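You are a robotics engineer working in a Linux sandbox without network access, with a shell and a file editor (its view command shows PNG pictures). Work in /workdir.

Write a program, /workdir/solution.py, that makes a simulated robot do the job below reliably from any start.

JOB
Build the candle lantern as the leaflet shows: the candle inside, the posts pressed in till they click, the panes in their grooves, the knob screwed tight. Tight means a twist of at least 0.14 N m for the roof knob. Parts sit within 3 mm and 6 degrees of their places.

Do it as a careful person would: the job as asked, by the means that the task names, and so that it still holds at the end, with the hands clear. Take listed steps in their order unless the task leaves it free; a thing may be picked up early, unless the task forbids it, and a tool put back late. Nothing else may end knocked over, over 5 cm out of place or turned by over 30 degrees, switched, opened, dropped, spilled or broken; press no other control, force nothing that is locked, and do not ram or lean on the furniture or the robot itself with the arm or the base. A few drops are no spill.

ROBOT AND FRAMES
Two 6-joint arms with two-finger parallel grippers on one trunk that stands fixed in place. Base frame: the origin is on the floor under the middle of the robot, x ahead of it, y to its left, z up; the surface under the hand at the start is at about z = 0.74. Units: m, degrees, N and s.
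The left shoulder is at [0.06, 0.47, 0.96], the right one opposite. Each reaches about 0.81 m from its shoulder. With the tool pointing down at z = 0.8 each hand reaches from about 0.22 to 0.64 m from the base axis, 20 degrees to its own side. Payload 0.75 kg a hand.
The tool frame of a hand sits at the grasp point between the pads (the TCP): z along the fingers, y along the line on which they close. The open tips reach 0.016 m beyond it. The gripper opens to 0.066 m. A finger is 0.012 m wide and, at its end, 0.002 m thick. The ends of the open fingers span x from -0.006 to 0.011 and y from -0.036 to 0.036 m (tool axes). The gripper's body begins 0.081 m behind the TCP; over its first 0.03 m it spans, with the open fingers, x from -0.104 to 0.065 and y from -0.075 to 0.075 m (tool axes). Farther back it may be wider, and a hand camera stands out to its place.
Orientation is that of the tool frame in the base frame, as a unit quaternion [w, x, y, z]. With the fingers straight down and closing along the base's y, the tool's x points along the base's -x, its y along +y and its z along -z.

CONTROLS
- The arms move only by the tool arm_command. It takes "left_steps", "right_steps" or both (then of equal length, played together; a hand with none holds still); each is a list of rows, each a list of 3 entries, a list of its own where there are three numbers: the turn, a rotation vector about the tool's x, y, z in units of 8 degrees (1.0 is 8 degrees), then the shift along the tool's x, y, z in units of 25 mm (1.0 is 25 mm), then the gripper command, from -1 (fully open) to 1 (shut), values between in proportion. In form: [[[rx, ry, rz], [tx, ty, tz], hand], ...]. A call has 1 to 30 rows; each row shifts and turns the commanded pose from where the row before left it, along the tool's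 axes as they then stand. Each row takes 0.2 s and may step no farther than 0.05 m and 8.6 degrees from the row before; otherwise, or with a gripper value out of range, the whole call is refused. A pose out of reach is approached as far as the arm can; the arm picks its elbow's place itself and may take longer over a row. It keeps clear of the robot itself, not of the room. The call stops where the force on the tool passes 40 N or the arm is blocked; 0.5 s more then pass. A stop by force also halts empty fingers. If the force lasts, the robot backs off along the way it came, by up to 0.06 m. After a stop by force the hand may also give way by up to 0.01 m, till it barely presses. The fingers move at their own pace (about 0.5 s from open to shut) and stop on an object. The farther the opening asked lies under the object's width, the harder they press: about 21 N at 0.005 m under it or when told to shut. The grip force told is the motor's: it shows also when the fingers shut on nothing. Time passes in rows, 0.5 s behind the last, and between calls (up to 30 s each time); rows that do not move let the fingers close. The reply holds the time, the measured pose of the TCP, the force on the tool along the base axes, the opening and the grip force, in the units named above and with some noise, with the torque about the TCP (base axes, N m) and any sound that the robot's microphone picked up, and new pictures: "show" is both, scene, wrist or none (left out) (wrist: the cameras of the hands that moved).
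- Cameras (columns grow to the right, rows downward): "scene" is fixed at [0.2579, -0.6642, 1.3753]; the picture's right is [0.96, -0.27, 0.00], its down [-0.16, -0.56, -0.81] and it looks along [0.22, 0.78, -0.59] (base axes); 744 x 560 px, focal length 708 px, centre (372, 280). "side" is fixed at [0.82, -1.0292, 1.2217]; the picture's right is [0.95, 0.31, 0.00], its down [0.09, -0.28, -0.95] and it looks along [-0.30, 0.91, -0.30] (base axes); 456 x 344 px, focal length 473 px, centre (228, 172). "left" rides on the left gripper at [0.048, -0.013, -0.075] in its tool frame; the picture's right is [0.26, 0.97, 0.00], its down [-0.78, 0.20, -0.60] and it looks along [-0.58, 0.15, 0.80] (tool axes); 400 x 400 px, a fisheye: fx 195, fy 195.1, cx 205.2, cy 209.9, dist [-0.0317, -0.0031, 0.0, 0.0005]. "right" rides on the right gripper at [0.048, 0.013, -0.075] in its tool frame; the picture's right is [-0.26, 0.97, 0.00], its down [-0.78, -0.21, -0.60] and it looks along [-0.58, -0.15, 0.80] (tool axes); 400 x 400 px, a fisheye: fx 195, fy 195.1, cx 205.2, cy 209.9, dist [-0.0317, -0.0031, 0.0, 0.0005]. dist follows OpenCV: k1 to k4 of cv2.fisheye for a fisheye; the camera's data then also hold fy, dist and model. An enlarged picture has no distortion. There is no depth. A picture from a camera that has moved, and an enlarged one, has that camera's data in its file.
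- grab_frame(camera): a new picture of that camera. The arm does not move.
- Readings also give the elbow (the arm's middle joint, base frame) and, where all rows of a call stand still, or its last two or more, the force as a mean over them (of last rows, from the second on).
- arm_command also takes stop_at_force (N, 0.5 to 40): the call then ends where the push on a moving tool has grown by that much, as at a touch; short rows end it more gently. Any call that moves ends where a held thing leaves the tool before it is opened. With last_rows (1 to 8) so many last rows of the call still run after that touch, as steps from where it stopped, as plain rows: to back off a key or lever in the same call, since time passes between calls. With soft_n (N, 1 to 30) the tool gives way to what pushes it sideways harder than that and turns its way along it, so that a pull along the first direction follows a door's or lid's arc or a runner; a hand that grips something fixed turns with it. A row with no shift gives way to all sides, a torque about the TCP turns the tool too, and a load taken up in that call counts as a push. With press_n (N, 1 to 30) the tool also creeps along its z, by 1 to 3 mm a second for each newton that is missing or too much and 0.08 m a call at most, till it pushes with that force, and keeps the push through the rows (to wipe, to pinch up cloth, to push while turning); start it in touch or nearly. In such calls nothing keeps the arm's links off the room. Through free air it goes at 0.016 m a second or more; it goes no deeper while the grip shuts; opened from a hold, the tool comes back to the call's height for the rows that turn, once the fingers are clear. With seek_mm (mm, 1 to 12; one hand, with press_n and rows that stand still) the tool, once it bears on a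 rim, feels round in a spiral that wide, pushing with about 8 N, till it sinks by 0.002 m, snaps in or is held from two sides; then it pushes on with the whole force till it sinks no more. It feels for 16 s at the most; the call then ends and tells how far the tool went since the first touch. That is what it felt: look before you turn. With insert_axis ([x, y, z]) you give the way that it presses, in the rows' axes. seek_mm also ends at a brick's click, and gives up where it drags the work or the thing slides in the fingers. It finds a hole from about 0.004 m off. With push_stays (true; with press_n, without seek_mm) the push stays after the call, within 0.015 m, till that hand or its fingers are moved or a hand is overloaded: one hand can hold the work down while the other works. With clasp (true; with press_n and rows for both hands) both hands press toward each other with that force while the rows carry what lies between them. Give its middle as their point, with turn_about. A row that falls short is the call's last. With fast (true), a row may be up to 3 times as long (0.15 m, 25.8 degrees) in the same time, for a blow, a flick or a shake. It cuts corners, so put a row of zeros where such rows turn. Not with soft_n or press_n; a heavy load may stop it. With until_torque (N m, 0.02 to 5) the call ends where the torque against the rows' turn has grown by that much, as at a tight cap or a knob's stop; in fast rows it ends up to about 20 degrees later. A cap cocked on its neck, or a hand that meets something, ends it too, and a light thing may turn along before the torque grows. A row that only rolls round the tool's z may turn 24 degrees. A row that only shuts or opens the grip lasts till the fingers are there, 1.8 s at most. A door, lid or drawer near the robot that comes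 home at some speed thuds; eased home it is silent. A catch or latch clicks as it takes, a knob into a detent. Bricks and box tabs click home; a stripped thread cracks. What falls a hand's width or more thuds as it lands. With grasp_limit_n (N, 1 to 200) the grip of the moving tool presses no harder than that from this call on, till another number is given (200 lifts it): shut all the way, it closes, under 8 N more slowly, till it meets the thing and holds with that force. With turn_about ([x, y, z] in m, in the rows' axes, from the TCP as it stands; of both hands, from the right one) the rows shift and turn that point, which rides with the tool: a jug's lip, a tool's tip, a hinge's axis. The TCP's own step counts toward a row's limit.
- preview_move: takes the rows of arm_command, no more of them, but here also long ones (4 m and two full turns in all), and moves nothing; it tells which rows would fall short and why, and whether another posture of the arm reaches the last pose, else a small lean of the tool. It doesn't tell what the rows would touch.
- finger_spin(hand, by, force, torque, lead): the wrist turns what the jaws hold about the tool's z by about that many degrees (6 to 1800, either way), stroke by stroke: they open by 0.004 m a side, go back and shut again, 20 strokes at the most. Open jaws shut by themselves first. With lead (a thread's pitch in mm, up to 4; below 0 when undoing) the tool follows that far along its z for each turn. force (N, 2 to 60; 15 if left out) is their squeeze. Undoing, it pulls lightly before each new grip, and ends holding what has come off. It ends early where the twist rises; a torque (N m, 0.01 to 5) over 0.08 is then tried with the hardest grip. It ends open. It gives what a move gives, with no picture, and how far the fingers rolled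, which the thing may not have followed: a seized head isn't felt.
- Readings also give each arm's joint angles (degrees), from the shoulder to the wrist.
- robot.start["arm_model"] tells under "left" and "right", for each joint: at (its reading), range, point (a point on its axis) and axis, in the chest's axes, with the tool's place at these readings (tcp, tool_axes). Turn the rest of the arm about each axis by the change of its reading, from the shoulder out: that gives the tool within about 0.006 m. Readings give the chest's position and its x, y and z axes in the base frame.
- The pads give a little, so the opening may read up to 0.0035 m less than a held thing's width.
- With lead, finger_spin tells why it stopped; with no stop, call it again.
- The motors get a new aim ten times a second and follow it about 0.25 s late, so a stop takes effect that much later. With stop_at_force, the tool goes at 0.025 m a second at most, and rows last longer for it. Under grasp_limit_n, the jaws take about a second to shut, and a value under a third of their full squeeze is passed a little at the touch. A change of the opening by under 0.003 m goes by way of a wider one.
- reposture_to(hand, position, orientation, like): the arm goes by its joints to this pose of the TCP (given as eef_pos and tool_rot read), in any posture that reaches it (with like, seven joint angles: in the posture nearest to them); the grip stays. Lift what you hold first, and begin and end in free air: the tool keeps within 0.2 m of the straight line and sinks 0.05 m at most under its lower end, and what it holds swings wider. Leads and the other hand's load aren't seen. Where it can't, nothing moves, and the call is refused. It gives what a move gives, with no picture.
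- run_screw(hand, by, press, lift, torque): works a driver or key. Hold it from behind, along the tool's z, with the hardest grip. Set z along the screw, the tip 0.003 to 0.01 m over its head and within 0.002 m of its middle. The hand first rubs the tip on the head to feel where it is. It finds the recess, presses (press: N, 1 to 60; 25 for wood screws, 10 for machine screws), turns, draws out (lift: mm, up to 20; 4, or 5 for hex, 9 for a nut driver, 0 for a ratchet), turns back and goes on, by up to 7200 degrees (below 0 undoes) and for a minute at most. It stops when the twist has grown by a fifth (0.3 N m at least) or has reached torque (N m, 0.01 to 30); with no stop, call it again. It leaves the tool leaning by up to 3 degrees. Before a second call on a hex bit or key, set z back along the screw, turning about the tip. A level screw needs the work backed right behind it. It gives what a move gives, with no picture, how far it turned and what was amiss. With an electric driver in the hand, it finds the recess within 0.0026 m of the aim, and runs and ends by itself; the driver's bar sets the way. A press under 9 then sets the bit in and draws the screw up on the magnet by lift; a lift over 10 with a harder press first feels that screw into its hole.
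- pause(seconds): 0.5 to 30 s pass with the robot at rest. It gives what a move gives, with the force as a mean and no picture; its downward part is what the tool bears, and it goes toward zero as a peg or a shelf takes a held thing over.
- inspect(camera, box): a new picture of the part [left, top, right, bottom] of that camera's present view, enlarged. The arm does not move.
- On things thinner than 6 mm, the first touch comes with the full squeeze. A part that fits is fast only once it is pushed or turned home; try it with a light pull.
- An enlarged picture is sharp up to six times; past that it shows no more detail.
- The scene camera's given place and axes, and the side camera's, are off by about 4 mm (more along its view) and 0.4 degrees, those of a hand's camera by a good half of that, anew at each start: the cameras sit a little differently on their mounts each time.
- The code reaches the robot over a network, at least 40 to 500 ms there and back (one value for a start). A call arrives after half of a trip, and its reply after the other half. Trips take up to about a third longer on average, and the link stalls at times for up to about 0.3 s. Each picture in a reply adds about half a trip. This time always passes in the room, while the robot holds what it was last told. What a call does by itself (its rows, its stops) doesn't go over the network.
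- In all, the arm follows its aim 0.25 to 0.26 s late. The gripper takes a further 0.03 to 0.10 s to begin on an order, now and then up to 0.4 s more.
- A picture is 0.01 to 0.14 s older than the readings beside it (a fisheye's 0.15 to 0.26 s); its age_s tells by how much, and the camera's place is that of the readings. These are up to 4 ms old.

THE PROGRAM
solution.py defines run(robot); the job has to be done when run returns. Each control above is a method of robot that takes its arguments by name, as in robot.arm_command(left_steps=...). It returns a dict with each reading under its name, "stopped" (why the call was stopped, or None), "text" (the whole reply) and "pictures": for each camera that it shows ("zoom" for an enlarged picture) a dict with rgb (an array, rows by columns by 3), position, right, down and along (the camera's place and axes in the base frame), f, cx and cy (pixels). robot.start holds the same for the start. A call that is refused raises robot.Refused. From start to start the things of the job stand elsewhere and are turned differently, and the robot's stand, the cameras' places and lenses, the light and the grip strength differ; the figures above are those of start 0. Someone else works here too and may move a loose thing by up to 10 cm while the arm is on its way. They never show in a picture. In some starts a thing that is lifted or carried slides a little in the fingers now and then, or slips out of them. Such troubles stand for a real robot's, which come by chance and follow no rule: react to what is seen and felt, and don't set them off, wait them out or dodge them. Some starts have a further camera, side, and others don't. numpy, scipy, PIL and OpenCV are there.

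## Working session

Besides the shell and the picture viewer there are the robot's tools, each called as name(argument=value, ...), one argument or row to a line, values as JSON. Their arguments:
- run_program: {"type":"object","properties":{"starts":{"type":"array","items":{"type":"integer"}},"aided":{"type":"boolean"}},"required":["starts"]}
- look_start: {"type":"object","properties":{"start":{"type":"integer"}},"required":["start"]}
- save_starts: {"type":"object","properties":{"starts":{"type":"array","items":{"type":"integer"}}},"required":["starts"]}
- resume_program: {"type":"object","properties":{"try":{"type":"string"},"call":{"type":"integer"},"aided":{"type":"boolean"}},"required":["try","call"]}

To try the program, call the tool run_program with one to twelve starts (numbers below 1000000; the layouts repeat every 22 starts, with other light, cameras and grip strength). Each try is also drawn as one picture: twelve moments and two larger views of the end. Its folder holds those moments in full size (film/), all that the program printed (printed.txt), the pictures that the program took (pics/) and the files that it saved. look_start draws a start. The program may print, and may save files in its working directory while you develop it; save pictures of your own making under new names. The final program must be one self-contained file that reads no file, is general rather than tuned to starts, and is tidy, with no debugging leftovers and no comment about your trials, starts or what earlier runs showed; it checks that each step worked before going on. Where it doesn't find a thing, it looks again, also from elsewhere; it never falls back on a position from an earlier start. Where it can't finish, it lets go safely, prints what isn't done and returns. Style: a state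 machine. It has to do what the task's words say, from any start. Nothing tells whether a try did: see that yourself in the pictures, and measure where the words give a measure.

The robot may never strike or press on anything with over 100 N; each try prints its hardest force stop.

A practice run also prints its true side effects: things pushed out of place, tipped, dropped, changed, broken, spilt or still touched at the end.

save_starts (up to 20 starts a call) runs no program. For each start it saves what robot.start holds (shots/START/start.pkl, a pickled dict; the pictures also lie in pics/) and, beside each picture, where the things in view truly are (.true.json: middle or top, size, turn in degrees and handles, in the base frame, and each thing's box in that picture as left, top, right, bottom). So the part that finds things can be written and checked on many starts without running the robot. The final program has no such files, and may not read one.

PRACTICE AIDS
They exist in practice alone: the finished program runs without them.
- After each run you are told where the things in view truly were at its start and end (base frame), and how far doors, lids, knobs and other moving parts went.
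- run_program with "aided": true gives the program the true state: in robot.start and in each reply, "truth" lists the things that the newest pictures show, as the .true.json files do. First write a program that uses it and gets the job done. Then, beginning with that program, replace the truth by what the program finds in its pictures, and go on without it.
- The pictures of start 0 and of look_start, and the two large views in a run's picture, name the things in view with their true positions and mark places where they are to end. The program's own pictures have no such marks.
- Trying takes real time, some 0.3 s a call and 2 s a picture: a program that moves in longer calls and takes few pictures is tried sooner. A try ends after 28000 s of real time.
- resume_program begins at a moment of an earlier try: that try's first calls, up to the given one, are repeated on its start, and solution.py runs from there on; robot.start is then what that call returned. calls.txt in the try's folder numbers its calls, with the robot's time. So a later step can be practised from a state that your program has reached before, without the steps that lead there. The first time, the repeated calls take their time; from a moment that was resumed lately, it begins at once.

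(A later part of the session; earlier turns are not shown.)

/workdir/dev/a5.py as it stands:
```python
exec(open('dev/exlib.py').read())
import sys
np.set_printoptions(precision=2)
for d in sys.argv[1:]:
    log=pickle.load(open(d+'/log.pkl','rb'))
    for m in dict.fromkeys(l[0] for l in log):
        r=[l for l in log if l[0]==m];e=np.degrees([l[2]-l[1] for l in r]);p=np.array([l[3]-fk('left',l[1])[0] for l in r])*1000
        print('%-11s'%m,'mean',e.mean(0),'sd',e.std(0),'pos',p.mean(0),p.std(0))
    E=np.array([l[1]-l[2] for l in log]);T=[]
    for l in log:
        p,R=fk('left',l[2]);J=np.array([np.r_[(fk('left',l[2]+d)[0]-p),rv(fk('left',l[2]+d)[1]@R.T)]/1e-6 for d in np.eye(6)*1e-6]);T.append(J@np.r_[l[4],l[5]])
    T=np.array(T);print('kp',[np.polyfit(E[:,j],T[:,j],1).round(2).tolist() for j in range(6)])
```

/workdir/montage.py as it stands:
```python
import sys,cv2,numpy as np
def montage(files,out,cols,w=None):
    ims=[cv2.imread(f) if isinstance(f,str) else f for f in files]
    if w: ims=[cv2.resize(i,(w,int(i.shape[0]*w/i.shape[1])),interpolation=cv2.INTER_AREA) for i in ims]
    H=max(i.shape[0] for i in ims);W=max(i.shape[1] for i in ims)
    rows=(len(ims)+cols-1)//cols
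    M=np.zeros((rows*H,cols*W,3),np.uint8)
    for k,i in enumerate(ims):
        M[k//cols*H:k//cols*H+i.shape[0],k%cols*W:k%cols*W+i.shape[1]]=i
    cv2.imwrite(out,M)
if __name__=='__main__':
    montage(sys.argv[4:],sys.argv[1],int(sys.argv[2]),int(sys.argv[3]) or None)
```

run_program(
  starts=[1],
)

```text
start 1: the program ran to its end; ended at 366 s after 113 calls; force stops 0; side effects: none; picture: runs/008_start1/film.png
truly, at the start (base frame, m): lantern base middle [0.493, 0.012, 0.752], turned -91.0 degrees; candle socket middle [0.364, -0.02, 0.748], turned -167.0 degrees; red pillar candle middle [0.356, -0.191, 0.771], turned 20.0 degrees; amber glass pane middle [0.48, 0.235, 0.796], turned -71.0 degrees; amber glass pane middle [0.521, 0.249, 0.796], turned -71.0 degrees; amber glass pane middle [0.558, 0.262, 0.796], turned -71.0 degrees; amber glass pane middle [0.594, 0.274, 0.796], turned -71.0 degrees; top frame middle [0.461, -0.156, 0.746], turned 84.0 degrees; lantern roof middle [0.597, -0.14, 0.772], turned -90.0 degrees; lantern post middle [0.308, 0.21, 0.809], turned -81.0 degrees; lantern post middle [0.318, 0.151, 0.809], turned -81.0 degrees; lantern post middle [0.368, 0.219, 0.809], turned -81.0 degrees; lantern post middle [0.377, 0.16, 0.809], turned -81.0 degrees; roof knob middle [0.65, -0.036, 0.751], turned -57.0 degrees; post rack middle [0.343, 0.185, 0.75], turned -81.0 degrees; pane rack middle [0.538, 0.255, 0.752], turned -71.0 degrees
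truly, at the end (base frame, m): lantern base middle [0.493, 0.012, 0.752], turned -91.0 degrees; candle socket middle [0.364, -0.02, 0.748], turned -167.0 degrees; red pillar candle middle [0.356, -0.191, 0.771], turned 20.0 degrees; amber glass pane middle [0.48, 0.235, 0.796], turned -71.0 degrees; amber glass pane middle [0.521, 0.249, 0.796], turned -71.0 degrees; amber glass pane middle [0.558, 0.262, 0.796], turned -71.0 degrees; amber glass pane middle [0.594, 0.274, 0.796], turned -71.0 degrees; top frame middle [0.461, -0.156, 0.746], turned 84.0 degrees; lantern roof middle [0.597, -0.14, 0.772], turned -90.0 degrees; lantern post middle [0.308, 0.21, 0.809], turned -81.0 degrees; lantern post middle [0.318, 0.151, 0.809], turned -81.0 degrees; lantern post middle [0.368, 0.219, 0.809], turned -81.0 degrees; lantern post middle [0.377, 0.16, 0.809], turned -81.0 degrees; roof knob middle [0.65, -0.036, 0.751], turned -57.0 degrees; post rack middle [0.343, 0.185, 0.75], turned -81.0 degrees; pane rack middle [0.538, 0.255, 0.752], turned -71.0 degrees
```

```bash
cd /workdir; python3 dev/a5.py runs/008_*
```

```text
plain       mean [-0.05  0.09  0.2   0.36 -0.04 -0.16] sd [0.17 0.66 0.57 0.28 0.3  0.33] pos [ 0.04  0.85 -1.77] [1.81 1.61 4.3 ]
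plain+wait  mean [-0.05  0.13  0.16  0.41 -0.   -0.2 ] sd [0.14 0.56 0.36 0.2  0.19 0.29] pos [ 0.18  0.87 -1.92] [1.32 1.26 3.82]
slow        mean [ 0.03  0.6   0.13  0.41 -0.04 -0.11] sd [0.23 0.64 0.46 0.25 0.26 0.29] pos [ 0.96  0.94 -5.54] [2.   1.63 3.33]
dith1       mean [ 0.18  0.69  0.07  0.27 -0.12  0.03] sd [0.07 0.11 0.11 0.23 0.18 0.25] pos [ 1.88  1.21 -5.91] [0.41 0.44 1.15]
dith2       mean [ 0.11  0.63 -0.2   0.34  0.25 -0.13] sd [0.09 0.14 0.19 0.18 0.19 0.25] pos [ 1.71  0.91 -4.14] [0.59 0.48 0.68]
dith3       mean [ 0.1   0.7  -0.4   0.26  0.36 -0.21] sd [0.11 0.14 0.13 0.16 0.23 0.23] pos [ 1.92  0.33 -3.59] [0.65 0.6  1.17]
dith3+wait  mean [ 0.11  0.68 -0.42  0.26  0.35 -0.2 ] sd [0.11 0.14 0.1  0.17 0.18 0.22] pos [ 2.04  0.25 -3.3 ] [0.55 0.49 1.08]
dith4       mean [ 0.05  0.57 -0.3   0.35  0.38 -0.25] sd [0.08 0.18 0.08 0.12 0.15 0.19] pos [ 1.45  0.61 -3.22] [0.55 0.62 1.37]
kp [[0.06, -0.02], [-25.26, 0.18], [-143.7, 0.52], [0.72, -0.01], [5.16, 0.04], [-0.04, 0.0]]
```

```bash
cd /workdir && ls -la . src dev runs tmp | head -120 && cat src/10_geometry.py src/20_shapes.py
```

```text
.:
total 44
drwxr-xr-x  9 agent agent 4096 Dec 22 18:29 .
drwxr-xr-x 22 root  root  4096 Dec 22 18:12 ..
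drwxr-xr-x  2 agent agent 4096 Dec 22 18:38 dev
-rw-r--r--  1 agent agent  609 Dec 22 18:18 montage.py
drwxr-xr-x  2 agent agent 4096 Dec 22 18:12 pics
drwxr-xr-x 11 agent agent 4096 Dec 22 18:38 runs
drwxr-xr-x 22 agent agent 4096 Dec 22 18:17 shots
-rw-r--r--  1 agent agent 3980 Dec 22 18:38 solution.py
drwxr-xr-x  2 agent agent 4096 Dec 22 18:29 src
drwxr-xr-x  3 agent agent 4096 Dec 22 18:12 start0
drwxr-xr-x  2 agent agent 4096 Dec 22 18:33 tmp

dev:
total 68
drwxr-xr-x 2 agent agent 4096 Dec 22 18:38 .
drwxr-xr-x 9 agent agent 4096 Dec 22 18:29 ..
-rw-r--r-- 1 agent agent  724 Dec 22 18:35 a5.py
-rw-r--r-- 1 agent agent 2320 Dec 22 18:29 dv.py
-rw-r--r-- 1 agent agent  868 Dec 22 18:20 e1.py
-rw-r--r-- 1 agent agent 1010 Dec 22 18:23 e2.py
-rw-r--r-- 1 agent agent 1480 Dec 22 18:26 e3.py
-rw-r--r-- 1 agent agent  978 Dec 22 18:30 e4.py
-rw-r--r-- 1 agent agent 1441 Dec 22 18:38 e5.py
-rw-r--r-- 1 agent agent 2539 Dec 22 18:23 exlib.py
-rw-r--r-- 1 agent agent  684 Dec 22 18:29 m1.py
-rw-r--r-- 1 agent agent 5986 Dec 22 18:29 m2.py
-rw-r--r-- 1 agent agent 1420 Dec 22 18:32 m3.py
-rw-r--r-- 1 agent agent 1480 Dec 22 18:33 m4.py
-rw-r--r-- 1 agent agent 1251 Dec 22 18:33 m5.py
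-rw-r--r-- 1 agent agent  427 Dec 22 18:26 meas.py

runs:
total 44
drwxr-xr-x 11 agent agent 4096 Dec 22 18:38 .
drwxr-xr-x  9 agent agent 4096 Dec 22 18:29 ..
drwxr-xr-x  4 agent agent 4096 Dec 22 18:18 002_start0
drwxr-xr-x  4 agent agent 4096 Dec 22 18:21 003_start0
drwxr-xr-x  4 agent agent 4096 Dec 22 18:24 004_start0
drwxr-xr-x  4 agent agent 4096 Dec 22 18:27 005_start0
drwxr-xr-x  4 agent agent 4096 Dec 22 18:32 006_start0
drwxr-xr-x  4 agent agent 4096 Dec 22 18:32 006_start11
drwxr-xr-x  4 agent agent 4096 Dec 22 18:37 007_start1
drwxr-xr-x  4 agent agent 4096 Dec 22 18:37 007_start2
drwxr-xr-x  4 agent agent 4096 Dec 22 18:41 008_start1

src:
total 36
drwxr-xr-x 2 agent agent 4096 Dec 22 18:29 .
drwxr-xr-x 9 agent agent 4096 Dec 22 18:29 ..
-rw-r--r-- 1 agent agent 1926 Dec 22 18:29 10_geometry.py
-rw-r--r-- 1 agent agent 8812 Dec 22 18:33 20_shapes.py
-rw-r--r-- 1 agent agent 9319 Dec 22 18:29 30_vision.py

tmp:
total 4148
drwxr-xr-x 2 agent agent    4096 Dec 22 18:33 .
drwxr-xr-x 9 agent agent    4096 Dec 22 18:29 ..
-rw-r--r-- 1 agent agent 2843706 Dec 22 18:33 a.png
-rw-r--r-- 1 agent agent 1341268 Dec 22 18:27 b.png
-rw-r--r-- 1 agent agent   47882 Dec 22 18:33 cal.pkl
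import math

import cv2
import numpy as np
from scipy.spatial import ConvexHull, cKDTree
from scipy.spatial.transform import Rotation

MM = 0.001
DEG = math.pi / 180
UP = np.array([0.0, 0.0, 1.0])
TABLE = 0.74


# ---------------------------------------------------------------- geometry

def norm(v):
    return float(np.linalg.norm(v))


def unit(v):
    return np.asarray(v, float) / max(norm(v), 1e-12)


def wrap(angle, period=2 * math.pi):
    return (angle + period / 2) % period - period / 2


def turn(vector):
    return cv2.Rodrigues(np.array(vector, float))[0]


def turn_vector(R):
    return Rotation.from_matrix(R).as_rotvec()


def rot_x(a):
    c, s = math.cos(a), math.sin(a)
    return np.array([[1.0, 0, 0], [0, c, -s], [0, s, c]])


def rot_y(a):
    c, s = math.cos(a), math.sin(a)
    return np.array([[c, 0, s], [0, 1.0, 0], [-s, 0, c]])


def rot_z(a):
    c, s = math.cos(a), math.sin(a)
    return np.array([[c, -s, 0], [s, c, 0], [0, 0, 1.0]])


def pose(p=(0, 0, 0), R=None):
    T = np.eye(4)
    T[:3, 3] = p
    if R is not None:
        T[:3, :3] = R
    return T


def upright(x, y, z, yaw=0.0):
    return pose((x, y, z), rot_z(yaw))


def inv(T):
    return pose(-T[:3, :3].T @ T[:3, 3], T[:3, :3].T)


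def apply(T, points):
    return np.asarray(points) @ T[:3, :3].T + T[:3, 3]


def shifted(T, shift):
    return pose(T[:3, 3] + shift, T[:3, :3])


def lifted(T, height):
    return shifted(T, UP * height)


def nudged(T, step):
    """T shifted by step[:3] and turned by step[3:], both along its own axes."""
    return T @ pose(step[:3], turn(step[3:]))


def gap(A, B):
    """The step that nudges A into B."""
    D = inv(A) @ B
    return np.r_[D[:3, 3], turn_vector(D[:3, :3])]


def yaw_of(T):
    return math.atan2(T[1, 0] - T[0, 1], T[0, 0] + T[1, 1])


def lean_of(T):
    return math.acos(min(1.0, max(-1.0, T[2, 2])))


def apart(A, B):
    return norm(A[:2, 3] - B[:2, 3])


# ---------------------------------------------------------------- the parts' shapes

class Shape:
    """Edges, round flanks and convex solids of a part. Given in mm, kept in m; z is up from its seat."""

    def __init__(self, spacing=3.0):
        self.spacing = spacing
        self.points = np.zeros((0, 3))
        self.tangents = np.zeros((0, 3))
        self.weights = np.zeros(0)
        self.ids = np.zeros(0, int)
        self.flanks = []
        self.solids = []

    def _edge(self, points, tangents, weight):
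        self.ids = np.r_[self.ids, np.full(len(points), len(self.ids))]
        self.points = np.vstack([self.points, points * MM])
        self.tangents = np.vstack([self.tangents, tangents])
        self.weights = np.r_[self.weights, np.full(len(points), weight)]

    def line(self, a, b, weight=1.0, trim=1.0, spacing=None):
        a, b = np.array(a, float), np.array(b, float)
        length = norm(b - a)
        count = max(2, round((length - 2 * trim) / (spacing or self.spacing)) + 1)
        along = np.linspace(trim, length - trim, count)[:, None]
        self._edge(a + unit(b - a) * along, np.tile(unit(b - a), (count, 1)), weight)

    def rectangle(self, hx, hy, z, at=(0, 0), **how):
        corners = [(at[0] + sx * hx, at[1] + sy * hy, z) for sx, sy in CORNERS]
        for k in range(4):
            self.line(corners[k - 1], corners[k], **how)

    def circle(self, radius, z, at=(0, 0), weight=1.0):
        count = max(12, round(2 * math.pi * radius / self.spacing))
        a = np.arange(count) * 2 * math.pi / count
        self._edge(np.c_[at[0] + radius * np.cos(a), at[1] + radius * np.sin(a), np.full(count, z)],
                   np.c_[-np.sin(a), np.cos(a), np.zeros(count)], weight)

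    def flank(self, radius, low, high, at=(0, 0), weight=1.0):
        heights = np.linspace(low, high, max(3, round((high - low) / self.spacing) + 1))
        self.flanks.append((np.array(at) * MM, radius * MM, heights * MM, weight))

    def hull(self, corners):
        corners = np.array(corners, float) * MM
        self.solids.append((np.unique(ConvexHull(corners).equations.round(7), axis=0), corners))

    def block(self, hx, hy, low, high, at=(0, 0)):
        self.hull([(at[0] + sx * hx, at[1] + sy * hy, z) for sx, sy in CORNERS for z in (low, high)])

    def drum(self, radius, low, high):
        self.hull([(radius * math.cos(a), radius * math.sin(a), z)
                   for a in np.arange(12) * math.pi / 6 for z in (low, high)])

    def samples(self, eye):
        """Edge points with tangents, weights and edge numbers; round flanks as seen from eye."""
        parts = [(self.points, self.tangents, self.weights, self.ids)]
        for k, (at, radius, heights, weight) in enumerate(self.flanks):
            d = eye[:2] - at
            if norm(d) > 1.05 * radius:
                for side in (-1, 1):
                    a = math.atan2(d[1], d[0]) + side * math.acos(radius / norm(d))
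                    xy = at + radius * np.array([math.cos(a), math.sin(a)])
                    n = len(heights)
                    parts.append((np.c_[np.tile(xy, (n, 1)), heights], np.tile(UP, (n, 1)),
                                  np.full(n, weight), np.full(n, -4 * k - side - 2)))
        return [np.concatenate(column) for column in zip(*parts)]

    def hides(self, points, eye):
        """Which points lie behind one of the solids, seen from eye."""
        hidden = np.zeros(len(points), bool)
        rays = eye - points
        for planes, _ in self.solids:
            depth = points @ planes[:, :3].T + planes[:, 3] + 0.15 * MM
            rate = rays @ planes[:, :3].T
            rate[np.abs(rate) < 1e-12] = 1e-12
            t = -depth / rate
            enter = np.where(rate < 0, t, 0).max(axis=1)
            leave = np.where(rate > 0, t, 1).min(axis=1)
            hidden |= np.maximum(enter, 0) < np.minimum(leave, 1)
        return hidden


CORNERS = ((1, 1), (-1, 1), (-1, -1), (1, -1))
POST_SPAN = 44.0
BASE_TOP = 24.0
RECESS_DEPTH = 4.0
SOCKET_FLOOR = 2.0
POST_TOP = 102.0
TENON = 12.0
FRAME_TOP = 12.0
SPIGOT = 8.0
CHIMNEY_TOP = 55.0
STUD_TOP = 64.0
KNOB_TOP = 23.0
RACK_SPAN = 30.0
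RACK_TOP = 20.0
SLOTS = (-60.0, -20.0, 20.0, 60.0)
SLOT_FLOOR = 6.0


def base_shape():
    s = Shape(4.0)
    s.rectangle(66, 66, BASE_TOP, trim=7)
    s.rectangle(66, 66, 0, trim=7, weight=0.4)
    s.circle(23.7, BASE_TOP)
    for sx, sy in CORNERS:
        s.rectangle(5.3, 5.3, BASE_TOP, (sx * POST_SPAN, sy * POST_SPAN), trim=2, spacing=2)
    s.block(66, 62, 0, BASE_TOP)
    s.block(62, 66, 0, BASE_TOP)
    return s


def socket_shape():
    s = Shape(2.5)
    s.circle(23, 16)
    s.circle(21.4, 16, weight=0.5)
    s.circle(23, 0.3, weight=0.7)
    s.flank(23, 2, 14)
    s.drum(23.3, 0, 15.6)
    return s


def candle_shape():
    s = Shape(2.5)
    s.circle(18, 62, weight=0.7)
    s.circle(19.5, 60.6, weight=0.5)
    s.circle(19.5, 1, weight=0.7)
    s.flank(19.5, 4, 58)
    s.drum(19.7, 0, 60.6)
    return s


def post_shape():
    s = Shape(4.0)
    for sx, sy in CORNERS:
        s.line((9 * sx, 9 * sy, 0), (9 * sx, 9 * sy, POST_TOP), trim=3)
        s.block(3.4, 3.4, 0, POST_TOP, (5.6 * sx, 5.6 * sy))
        for a, b in ((9, 2.2), (2.2, 9)):
            s.line((a * sx, b * sy, 0), (a * sx, b * sy, POST_TOP - 8), trim=3)
        for z, inner in ((0, 2.2), (POST_TOP, 3.4)):
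            s.line((9 * sx, inner * sy, z), (9 * sx, 9 * sy, z), spacing=1.5)
            s.line((inner * sx, 9 * sy, z), (9 * sx, 9 * sy, z), spacing=1.5)
    s.block(5, 5, 0, POST_TOP)
    s.flank(3, POST_TOP + 1.5, POST_TOP + 6.5)
    return s


def pane_shape():
    """The pane stands along x; y is through the glass."""
    s = Shape(4.0)
    for sy in (-1.5, 1.5):
        corners = [(38.5, sy, 0), (38.5, sy, 100), (-38.5, sy, 100), (-38.5, sy, 0)]
        for k in range(4):
            s.line(corners[k - 1], corners[k], trim=3)
    s.block(38.5, 1.5, 0, 100)
    return s


def frame_shape():
    s = Shape(3.5)
    for z, weight in ((FRAME_TOP, 1.0), (0, 0.5)):
        s.rectangle(55, 55, z, trim=6, weight=weight)
        s.rectangle(33, 33, z, trim=2, weight=weight)
    for sx, sy in CORNERS:
        s.circle(3.7, FRAME_TOP, (sx * POST_SPAN, sy * POST_SPAN))
    for side in (-44, 44):
        s.block(11, 52, 0, FRAME_TOP, (side, 0))
        s.block(52, 11, 0, FRAME_TOP, (0, side))
    return s


def roof_shape():
    s = Shape(3.5)
    eaves, ridge = SPIGOT + 2.5, 33.5
    s.rectangle(58, 58, eaves, trim=3)
    s.rectangle(58, 58, SPIGOT, trim=3, weight=0.5)
    s.rectangle(19.7, 19.7, ridge, trim=3, weight=0.4)
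    for sx, sy in CORNERS:
        s.line((58 * sx, 58 * sy, eaves), (19.7 * sx, 19.7 * sy, ridge), trim=4, weight=0.6)
    s.circle(16.2, CHIMNEY_TOP - 0.4, weight=0.4)
    s.flank(17, ridge + 2, CHIMNEY_TOP - 3, weight=0.6)
    s.flank(3, CHIMNEY_TOP + 1.5, STUD_TOP - 2)
    s.circle(2.4, STUD_TOP - 0.3, weight=0.4)
    s.hull([(h * sx, h * sy, z) for sx, sy in CORNERS for h, z in ((58, SPIGOT), (58, eaves), (19.7, ridge))])
    s.drum(17, ridge, CHIMNEY_TOP - 1)
    return s


def knob_shape():
    s = Shape(2.0)
    s.circle(13.3, 19.3)
    s.circle(11, 21.9, weight=0.5)
    s.circle(13.3, 9.7)
    s.circle(9, 0.3, weight=0.4)
    s.flank(13.3, 11, 18)
    s.drum(13.5, 9.7, 19.3)
    s.drum(11.2, 18, 21.9)
    s.drum(9, 0, 10)
    return s


def post_rack_shape():
    s = Shape(4.0)
    s.rectangle(52, 52, RACK_TOP, trim=7)
    s.rectangle(52, 52, 0, trim=7, weight=0.5)
    s.block(52, 48, 0, RACK_TOP)
    s.block(48, 52, 0, RACK_TOP)
    return s


def pane_rack_shape():
    """The slots run along x."""
    s = Shape(4.0)
    s.rectangle(52, 78, 24, trim=7)
    s.rectangle(52, 78, 0, trim=7, weight=0.5)
    for y in SLOTS:
        for side in (-2, 2):
            s.line((-40, y + side, 24), (40, y + side, 24), trim=3, weight=0.6, spacing=6)
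    s.block(52, 74, 0, 24)
    s.block(48, 78, 0, 24)
    return s


def finger_shape(side):
    """One finger in the tool's axes, its pad at y = 0."""
    s = Shape()
    rings = ((17, -7, 10, 3), (-42, -14, 25, 24), (-72, -18, 27, 26))
    s.hull([(x, side * y, z) for z, back, front, thick in rings for x in (back, front) for y in (-0.5, thick)])
    s.hull([(x, side * y, z) for x in (15, 33) for y in (2, 23) for z in (-43, -66)])
    return s


def palm_shape():
    s = Shape()
    s.hull([(x, y, z) for x in (-104, 30) for y in (-75, 75) for z in (-79, -111)])
    return s


FINGERS = {side: finger_shape(side) for side in (-1, 1)}
PALM = palm_shape()
SHAPES = {"base": base_shape(), "socket": socket_shape(), "candle": candle_shape(), "post": post_shape(),
          "pane": pane_shape(), "frame": frame_shape(), "roof": roof_shape(), "knob": knob_shape(),
          "post rack": post_rack_shape(), "pane rack": pane_rack_shape()}
```

```bash
cd /workdir && cat src/30_vision.py && cat dev/dv.py && cat dev/exlib.py
```

```text
# ---------------------------------------------------------------- pictures and edge fitting

class View:
    """A picture with its lens; T is the camera's pose (x right, y down, z along the view)."""

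    def __init__(self, data):
        self.rgb = np.ascontiguousarray(data["rgb"])
        self.height, self.width = self.rgb.shape[:2]
        self.f = np.array([data["f"], data.get("fy", data["f"])])
        self.centre = np.array([data["cx"], data["cy"]]) - 0.5
        self.dist = data.get("dist") if data.get("model") == "fisheye" else None
        axes = np.array([data["right"], data["down"], data["along"]], float).T
        self.T = pose(data["position"], Rotation.from_matrix(axes).as_matrix())
        self.tone = cv2.GaussianBlur(np.sqrt(self.rgb.astype(np.float32) + 12) * 16, (0, 0), 0.7)
        self.blockers = []
        self._slopes = {}

    def _bent(self, theta):
        k, t2 = self.dist, theta * theta
        return theta * (1 + t2 * (k[0] + t2 * (k[1] + t2 * (k[2] + t2 * k[3]))))

    def pixels(self, local):
        """Pixels of points given in the camera's frame."""
        if self.dist is None:
            return local[..., :2] / np.maximum(local[..., 2:], 1e-4) * self.f + self.centre
        r = np.maximum(np.hypot(local[..., :1], local[..., 1:2]), 1e-9)
        return local[..., :2] / r * self._bent(np.arctan2(r, local[..., 2:])) * self.f + self.centre

    def project(self, points):
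        return self.pixels(apply(inv(self.T), points))

    def rays(self, pixels):
        xy = (np.asarray(pixels, float) - self.centre) / self.f
        z = np.ones_like(xy[..., :1])
        if self.dist is not None:
            r = np.maximum(np.linalg.norm(xy, axis=-1, keepdims=True), 1e-9)
            theta = r.copy()
            for _ in range(6):
                theta += r - self._bent(theta)
            xy, z = xy / r * np.sin(theta), np.cos(theta)
        return np.concatenate([xy, z], axis=-1) @ self.T[:3, :3].T

    def on_level(self, pixels, z):
        rays = self.rays(pixels)
        return self.T[:3, 3] + rays * (z - self.T[2, 3]) / np.minimum(rays[..., 2:], -1e-3)

    def shows(self, pixels, margin=4):
        ok = ((pixels > margin) & (pixels < (self.width - 1 - margin, self.height - 1 - margin))).all(axis=-1)
        if self.dist is not None:
            ok &= np.linalg.norm(pixels - self.centre, axis=-1) < 0.49 * self.width
        return ok

    def slopes(self, blur):
        """The colour gradient's structure tensor (xx, xy, yy) at that blur."""
        if blur not in self._slopes:
            smooth = cv2.GaussianBlur(self.tone, (0, 0), blur)
            gx, gy = (cv2.Sobel(smooth, cv2.CV_32F, *d) * (0.125 * math.hypot(blur, 1)) for d in ((1, 0), (0, 1)))
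            self._slopes[blur] = np.dstack([(gx * gx).sum(2), (gx * gy).sum(2), (gy * gy).sum(2)])
        return self._slopes[blur]


class Outline:
    """The edge points of some bodies that a view shows, in the frame of the group that they form."""

    def __init__(self, view, group, T, others=()):
        eye = view.T[:3, 3]
        placed = [(shape, T @ local) for shape, local in group]
        columns = []
        for k, (shape, local) in enumerate(group):
            points, tangents, weights, ids = shape.samples(apply(inv(T @ local), eye))
            columns.append((apply(local, points), tangents @ local[:3, :3].T, weights, ids + 10000 * k))
        self.view = view
        self.points, self.tangents, self.weights, self.ids = (np.concatenate(c) for c in zip(*columns))
        world = apply(T, self.points)
        keep = view.shows(view.project(world)) & (apply(inv(view.T), world)[:, 2] > 0.01)
        for shape, where in placed + list(others) + view.blockers:
            back = inv(where)
            keep[keep] = ~shape.hides(apply(back, world[keep]), apply(back, eye))
        self._keep(keep)
        self.lay(T)
        self._keep(self.stretch > 0.2 * view.f[0] / np.linalg.norm(apply(T, self.points) - eye, axis=1))
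        self.lay(T)

    def _keep(self, keep):
        self.points, self.tangents, self.weights, self.ids = (
            a[keep] for a in (self.points, self.tangents, self.weights, self.ids))

    def __len__(self):
        return len(self.points)

    def at(self, T):
        return self.view.project(apply(T, self.points))

    def lay(self, T):
        self.pixels = self.at(T)
        along = self.view.project(apply(T, self.points + self.tangents * 1e-4)) - self.pixels
        self.stretch = np.linalg.norm(along, axis=1) / 1e-4
        self.along = along / np.maximum(self.stretch, 1e-9)[:, None] / 1e-4
        self.normals = self.along[:, ::-1] * (1, -1)

    def crowding(self, limit=2.5):
        """True where another edge runs alongside within so many pixels, so that the two blur together."""
        pairs = cKDTree(self.pixels).query_pairs(10, output_type="ndarray")
        a, b = pairs.T
        close = ((self.ids[a] != self.ids[b]) & (np.abs((self.along[a] * self.along[b]).sum(1)) > 0.95)
                 & (np.abs(((self.pixels[a] - self.pixels[b]) * self.normals[a]).sum(1)) < limit))
        crowded = np.zeros(len(self), bool)
        crowded[a[close]] = crowded[b[close]] = True
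        return crowded

    def scores(self, poses, blur):
        """How well the picture's edges match the outline at each of the poses, from 0 to 1."""
        if len(self) < 5:
            return np.zeros(len(poses))
        every = slice(None, None, 1 + len(self) // 260)
        local = inv(self.view.T) @ np.asarray(poses)
        pixels = self.view.pixels(self.points[every] @ local[:, :3, :3].transpose(0, 2, 1) + local[:, None, :3, 3])
        u = np.clip(np.rint(pixels[..., 0]).astype(int), 0, self.view.width - 1)
        v = np.clip(np.rint(pixels[..., 1]).astype(int), 0, self.view.height - 1)
        s = self.view.slopes(blur)[v, u]
        nx, ny = self.normals[every].T
        across = np.maximum(s[..., 0] * nx * nx + 2 * s[..., 1] * nx * ny + s[..., 2] * ny * ny, 0)
        total = s[..., 0] + s[..., 2] + 1e-6
        size = np.sqrt(across)
        return (size / (size + 6) * (across / total) ** 3) @ self.weights[every] / self.weights[every].sum()

    def find_edges(self, reach, floor=2.0):
        """For each point, the offsets along its normal and the strengths of the clearest edges nearby."""
        steps = np.arange(-reach - 1.5, reach + 1.6, 0.5)
        line = self.pixels[:, None] + steps[:, None] * self.normals[:, None]
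        profile = 0
        for side in (-1.5, 0, 1.5):
            grid = (line + side * self.along[:, None]).astype(np.float32)
            profile = profile + cv2.remap(self.view.tone, grid, None, cv2.INTER_CUBIC,
                                          borderMode=cv2.BORDER_REPLICATE) / 3
        slope = np.linalg.norm(profile[:, 2:] - profile[:, :-2], axis=2)
        before, here, after = slope[:, :-2], slope[:, 1:-1], slope[:, 2:]
        peak = (here >= before) & (here > after) & (here > floor)
        offsets = steps[2:-2] + 0.25 * (after - before) / np.maximum(2 * here - before - after, 1e-6)
        strengths = np.where(peak, here, 0)
        best = np.argsort(-strengths, axis=1)[:, :4]
        return np.take_along_axis(offsets, best, 1), np.take_along_axis(strengths, best, 1)


class Fit:
    def __init__(self, T, support, count, information):
        self.T, self.support, self.count, self.information = T, support, count, information


def refine(views, group, T, spread, others=(), prior=None, reaches=(6, 4, 2.5, 2)):
    """Fits a rigid group's pose to the edges. spread: how far it may lie from prior, along its own axes."""
    prior = T if prior is None else prior
    stiffness = np.diag(1 / np.square(spread))
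    information, support, count = np.zeros((6, 6)), 0.0, 0
    for reach in reaches:
        found = []
        for view in views:
            outline = Outline(view, group, T, others)
            if len(outline) >= 5:
                weights = outline.weights * np.where(outline.crowding(), 0.3, 1.0)
                found.append((outline, weights) + outline.find_edges(reach))
        if not found:
            break
        for width in (0.6 * reach, 0.45 * reach, 0.35 * reach):
            probes = [nudged(T, step) for step in np.eye(6) * 1e-5]
            information, pull, hits, total, count = np.zeros((6, 6)), np.zeros(6), 0.0, 0.0, 0
            for outline, weights, offsets, strengths in found:
                now = outline.at(T)
                J = np.stack([((outline.at(P) - now) * outline.normals).sum(1) / 1e-5 for P in probes], axis=1)
                misses = offsets - ((now - outline.pixels) * outline.normals).sum(1)[:, None]
                likely = strengths / (strengths + 8) * np.exp(-0.5 * (misses / width) ** 2)
                share = likely / (likely.sum(1, keepdims=True) + 0.06) * weights[:, None] * EDGE_TRUST
                information += J.T @ (J * share.sum(1)[:, None])
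                pull += J.T @ (share * misses).sum(1)
                hits += weights @ ((np.abs(misses) < 1.0) & (strengths > 0)).any(1)
                total += weights.sum()
                count += len(outline)
            support = hits / total
            T = nudged(T, np.linalg.solve(information + stiffness, pull + stiffness @ gap(T, prior)))
    return Fit(T, support, count, information)


EDGE_TRUST = 0.5
import glob,json,pickle,os,sys
for _f in sorted(glob.glob('/workdir/src/[1-8]*.py')): exec(compile(open(_f).read(),_f,'exec'))
np.set_printoptions(precision=4,suppress=True,linewidth=200)
sys.path.insert(0,'/workdir')
from montage import montage
def load(p):
    p=p[:-4] if p.endswith('.png') else p
    d=json.load(open(p+'.json'));d['rgb']=cv2.imread(p+'.png')[:,:,::-1].copy();return View(d)
NAMES={'lantern base':'base','candle socket':'socket','red pillar candle':'candle','amber glass pane':'pane','top frame':'frame','lantern roof':'roof','lantern post':'post','roof knob':'knob','post rack':'post rack','pane rack':'pane rack'}
def truth_of(things):
    out={}
    for t in things:
        if t['name'] in NAMES:
            n=NAMES[t['name']];z=t['foot_top_z'][0]+(TENON*MM if n=='post' else 0)
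            out.setdefault(n,[]).append(upright(t['centre'][0],t['centre'][1],z,t['yaw']*DEG))
    return out
def truth(s):
    L=[]
    for f in glob.glob(f'/workdir/shots/{s}/pics/*.true.json'):
        for t in json.load(open(f))['things']:
            if not any(t['name']==u['name'] and t['centre']==u['centre'] for u in L): L.append(t)
    return truth_of(L)
def G(n): return [(SHAPES[n],np.eye(4))]
def draw(view,items,scale=2,others=(),crop=False):
    im=cv2.resize(view.rgb[:,:,::-1],None,fx=scale,fy=scale,interpolation=cv2.INTER_CUBIC);allp=[]
    for k,(g,T) in enumerate(items):
        o=Outline(view,g,T,list(others)+[(s,T2@l) for j,(g2,T2) in enumerate(items) if j!=k for s,l in g2])
        for p in o.pixels:
            q=(p+0.5)*scale-0.5;allp.append(q);cv2.circle(im,tuple(np.rint(q*16).astype(int)),16,[(255,255,0),(0,255,0),(255,0,255),(255,80,80)][k%4],-1,cv2.LINE_AA,4)
    if crop and allp:
        a=np.maximum(np.min(allp,0)-25,0).astype(int);b=(np.max(allp,0)+25).astype(int);im=im[a[1]:b[1],a[0]:b[0]]
    return im
def show(T): return f"[{T[0,3]*1000:.1f} {T[1,3]*1000:.1f} {T[2,3]*1000:.1f}] yaw {yaw_of(T)/DEG:.1f} lean {np.round(T[:2,2]/DEG,1)}"
def grid(view,g,T,r=0.02,st=0.001,blur=1.5,yaws=(0,)):
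    a=np.arange(-r,r+1e-9,st);best=None
    for y in yaws:
        T0=T@pose(R=rot_z(y*DEG));P=np.array([shifted(T0,(x,yy,0)) for x in a for yy in a]);s=Outline(view,g,T0).scores(P,blur)
        if best is None or s.max()>best[0]: best=(s.max(),P[s.argmax()])
    return best[1]
import numpy as np, pickle, math
from scipy.spatial.transform import Rotation as Rot
np.set_printoptions(precision=4,suppress=True,linewidth=200)
def quat(q): return Rot.from_quat([q[1],q[2],q[3],q[0]]).as_matrix()
def rv(R): return Rot.from_matrix(R).as_rotvec()
def ex(v): return Rot.from_rotvec(v).as_matrix()
def toolR(az,pitch=0):
    R0=np.diag([-1.,1,-1])
    return ex([0,0,math.radians(az)])@ex([0,-math.radians(pitch),0])@R0
class Arm:
    def __init__(s,robot,h):
        s.r=robot;s.h=h;s.last=robot.start;s.g=-1;s.sync();s.log=[]
    def read(s): return np.array(s.last[s.h+'_eef_pos']),quat(s.last[s.h+'_tool_rot'])
    def sync(s): s.p,s.R=s.read()
    def go(s,p=None,R=None,g=None,step=0.03,ang=7,tail=0,say=True,**kw):
        p=s.p if p is None else np.array(p,float); R=s.R if R is None else R
        if g is not None: s.g=g
        w=rv(s.R.T@R)
        n=max(1,math.ceil(np.linalg.norm(p-s.p)/step),math.ceil(np.degrees(np.linalg.norm(w))/ang))
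        rows=[];Rc=s.R.copy()
        for i in range(n):
            rows.append([list(np.degrees(w/n)/8),list(Rc.T@(p-s.p)/n/0.025),s.g]);Rc=Rc@ex(w/n)
        rows+=[[[0,0,0],[0,0,0],s.g]]*tail
        for i in range(0,len(rows),30):
            s.last=s.r.arm_command(**{s.h+'_steps':rows[i:i+30]},**kw)
        s.p,s.R=p,R
        if say:s.say()
        return s.last
    def say(s):
        p,R=s.read();L=s.last;h=s.h
        print(h[0],'t',L['t'],'cmd',s.p,'err',np.round((p-s.p)*1000,1),np.round(np.degrees(rv(R@s.R.T)),2),'F',L[h+'_contact_force'],'w',L[h+'_gripper_width'],L[h+'_gripper_force'],'q',L[h+'_joint angles'],L['stopped'])
def Rz(a): c,s=math.cos(a),math.sin(a); return np.array([[c,-s,0],[s,c,0],[0,0,1.]])
def Ry(a): c,s=math.cos(a),math.sin(a); return np.array([[c,0,s],[0,1.,0],[-s,0,c]])
def Rx(a): c,s=math.cos(a),math.sin(a); return np.array([[1.,0,0],[0,c,-s],[0,s,c]])
L1,L2,L3=0.30594,0.3,0.1998
TOOL=np.array([[0,0,1.],[0,1,0],[-1,0,0]])
def SH(h): return np.array([0.06,0.47 if h=='left' else -0.47,0.96])
def fk(h,q):
    A=Rz(q[0])@Ry(q[1]);p=SH(h)+L1*A[:,0];A=A@Ry(q[2]);p=p+L2*A[:,0]
    A=A@Rx(q[3])@Ry(q[4])@Rx(q[5]);return p+L3*A[:,0],A@TOOL
def ik(h,p,R):
    w=p-L3*R[:,2]-SH(h);d=np.linalg.norm(w)
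    c=(d*d-L1*L1-L2*L2)/(2*L1*L2)
    if abs(c)>1: return None
    q3=math.acos(c);q1=math.atan2(w[1],w[0])
    q2=-math.atan2(w[2],math.hypot(w[0],w[1]))-math.atan2(L2*math.sin(q3),L1+L2*c)
    M=(Rz(q1)@Ry(q2+q3)).T@R@TOOL.T
    return np.array([q1,q2,q3,math.atan2(M[1,0],-M[2,0]),math.acos(M[0,0]),math.atan2(M[0,1],M[0,2])])
```

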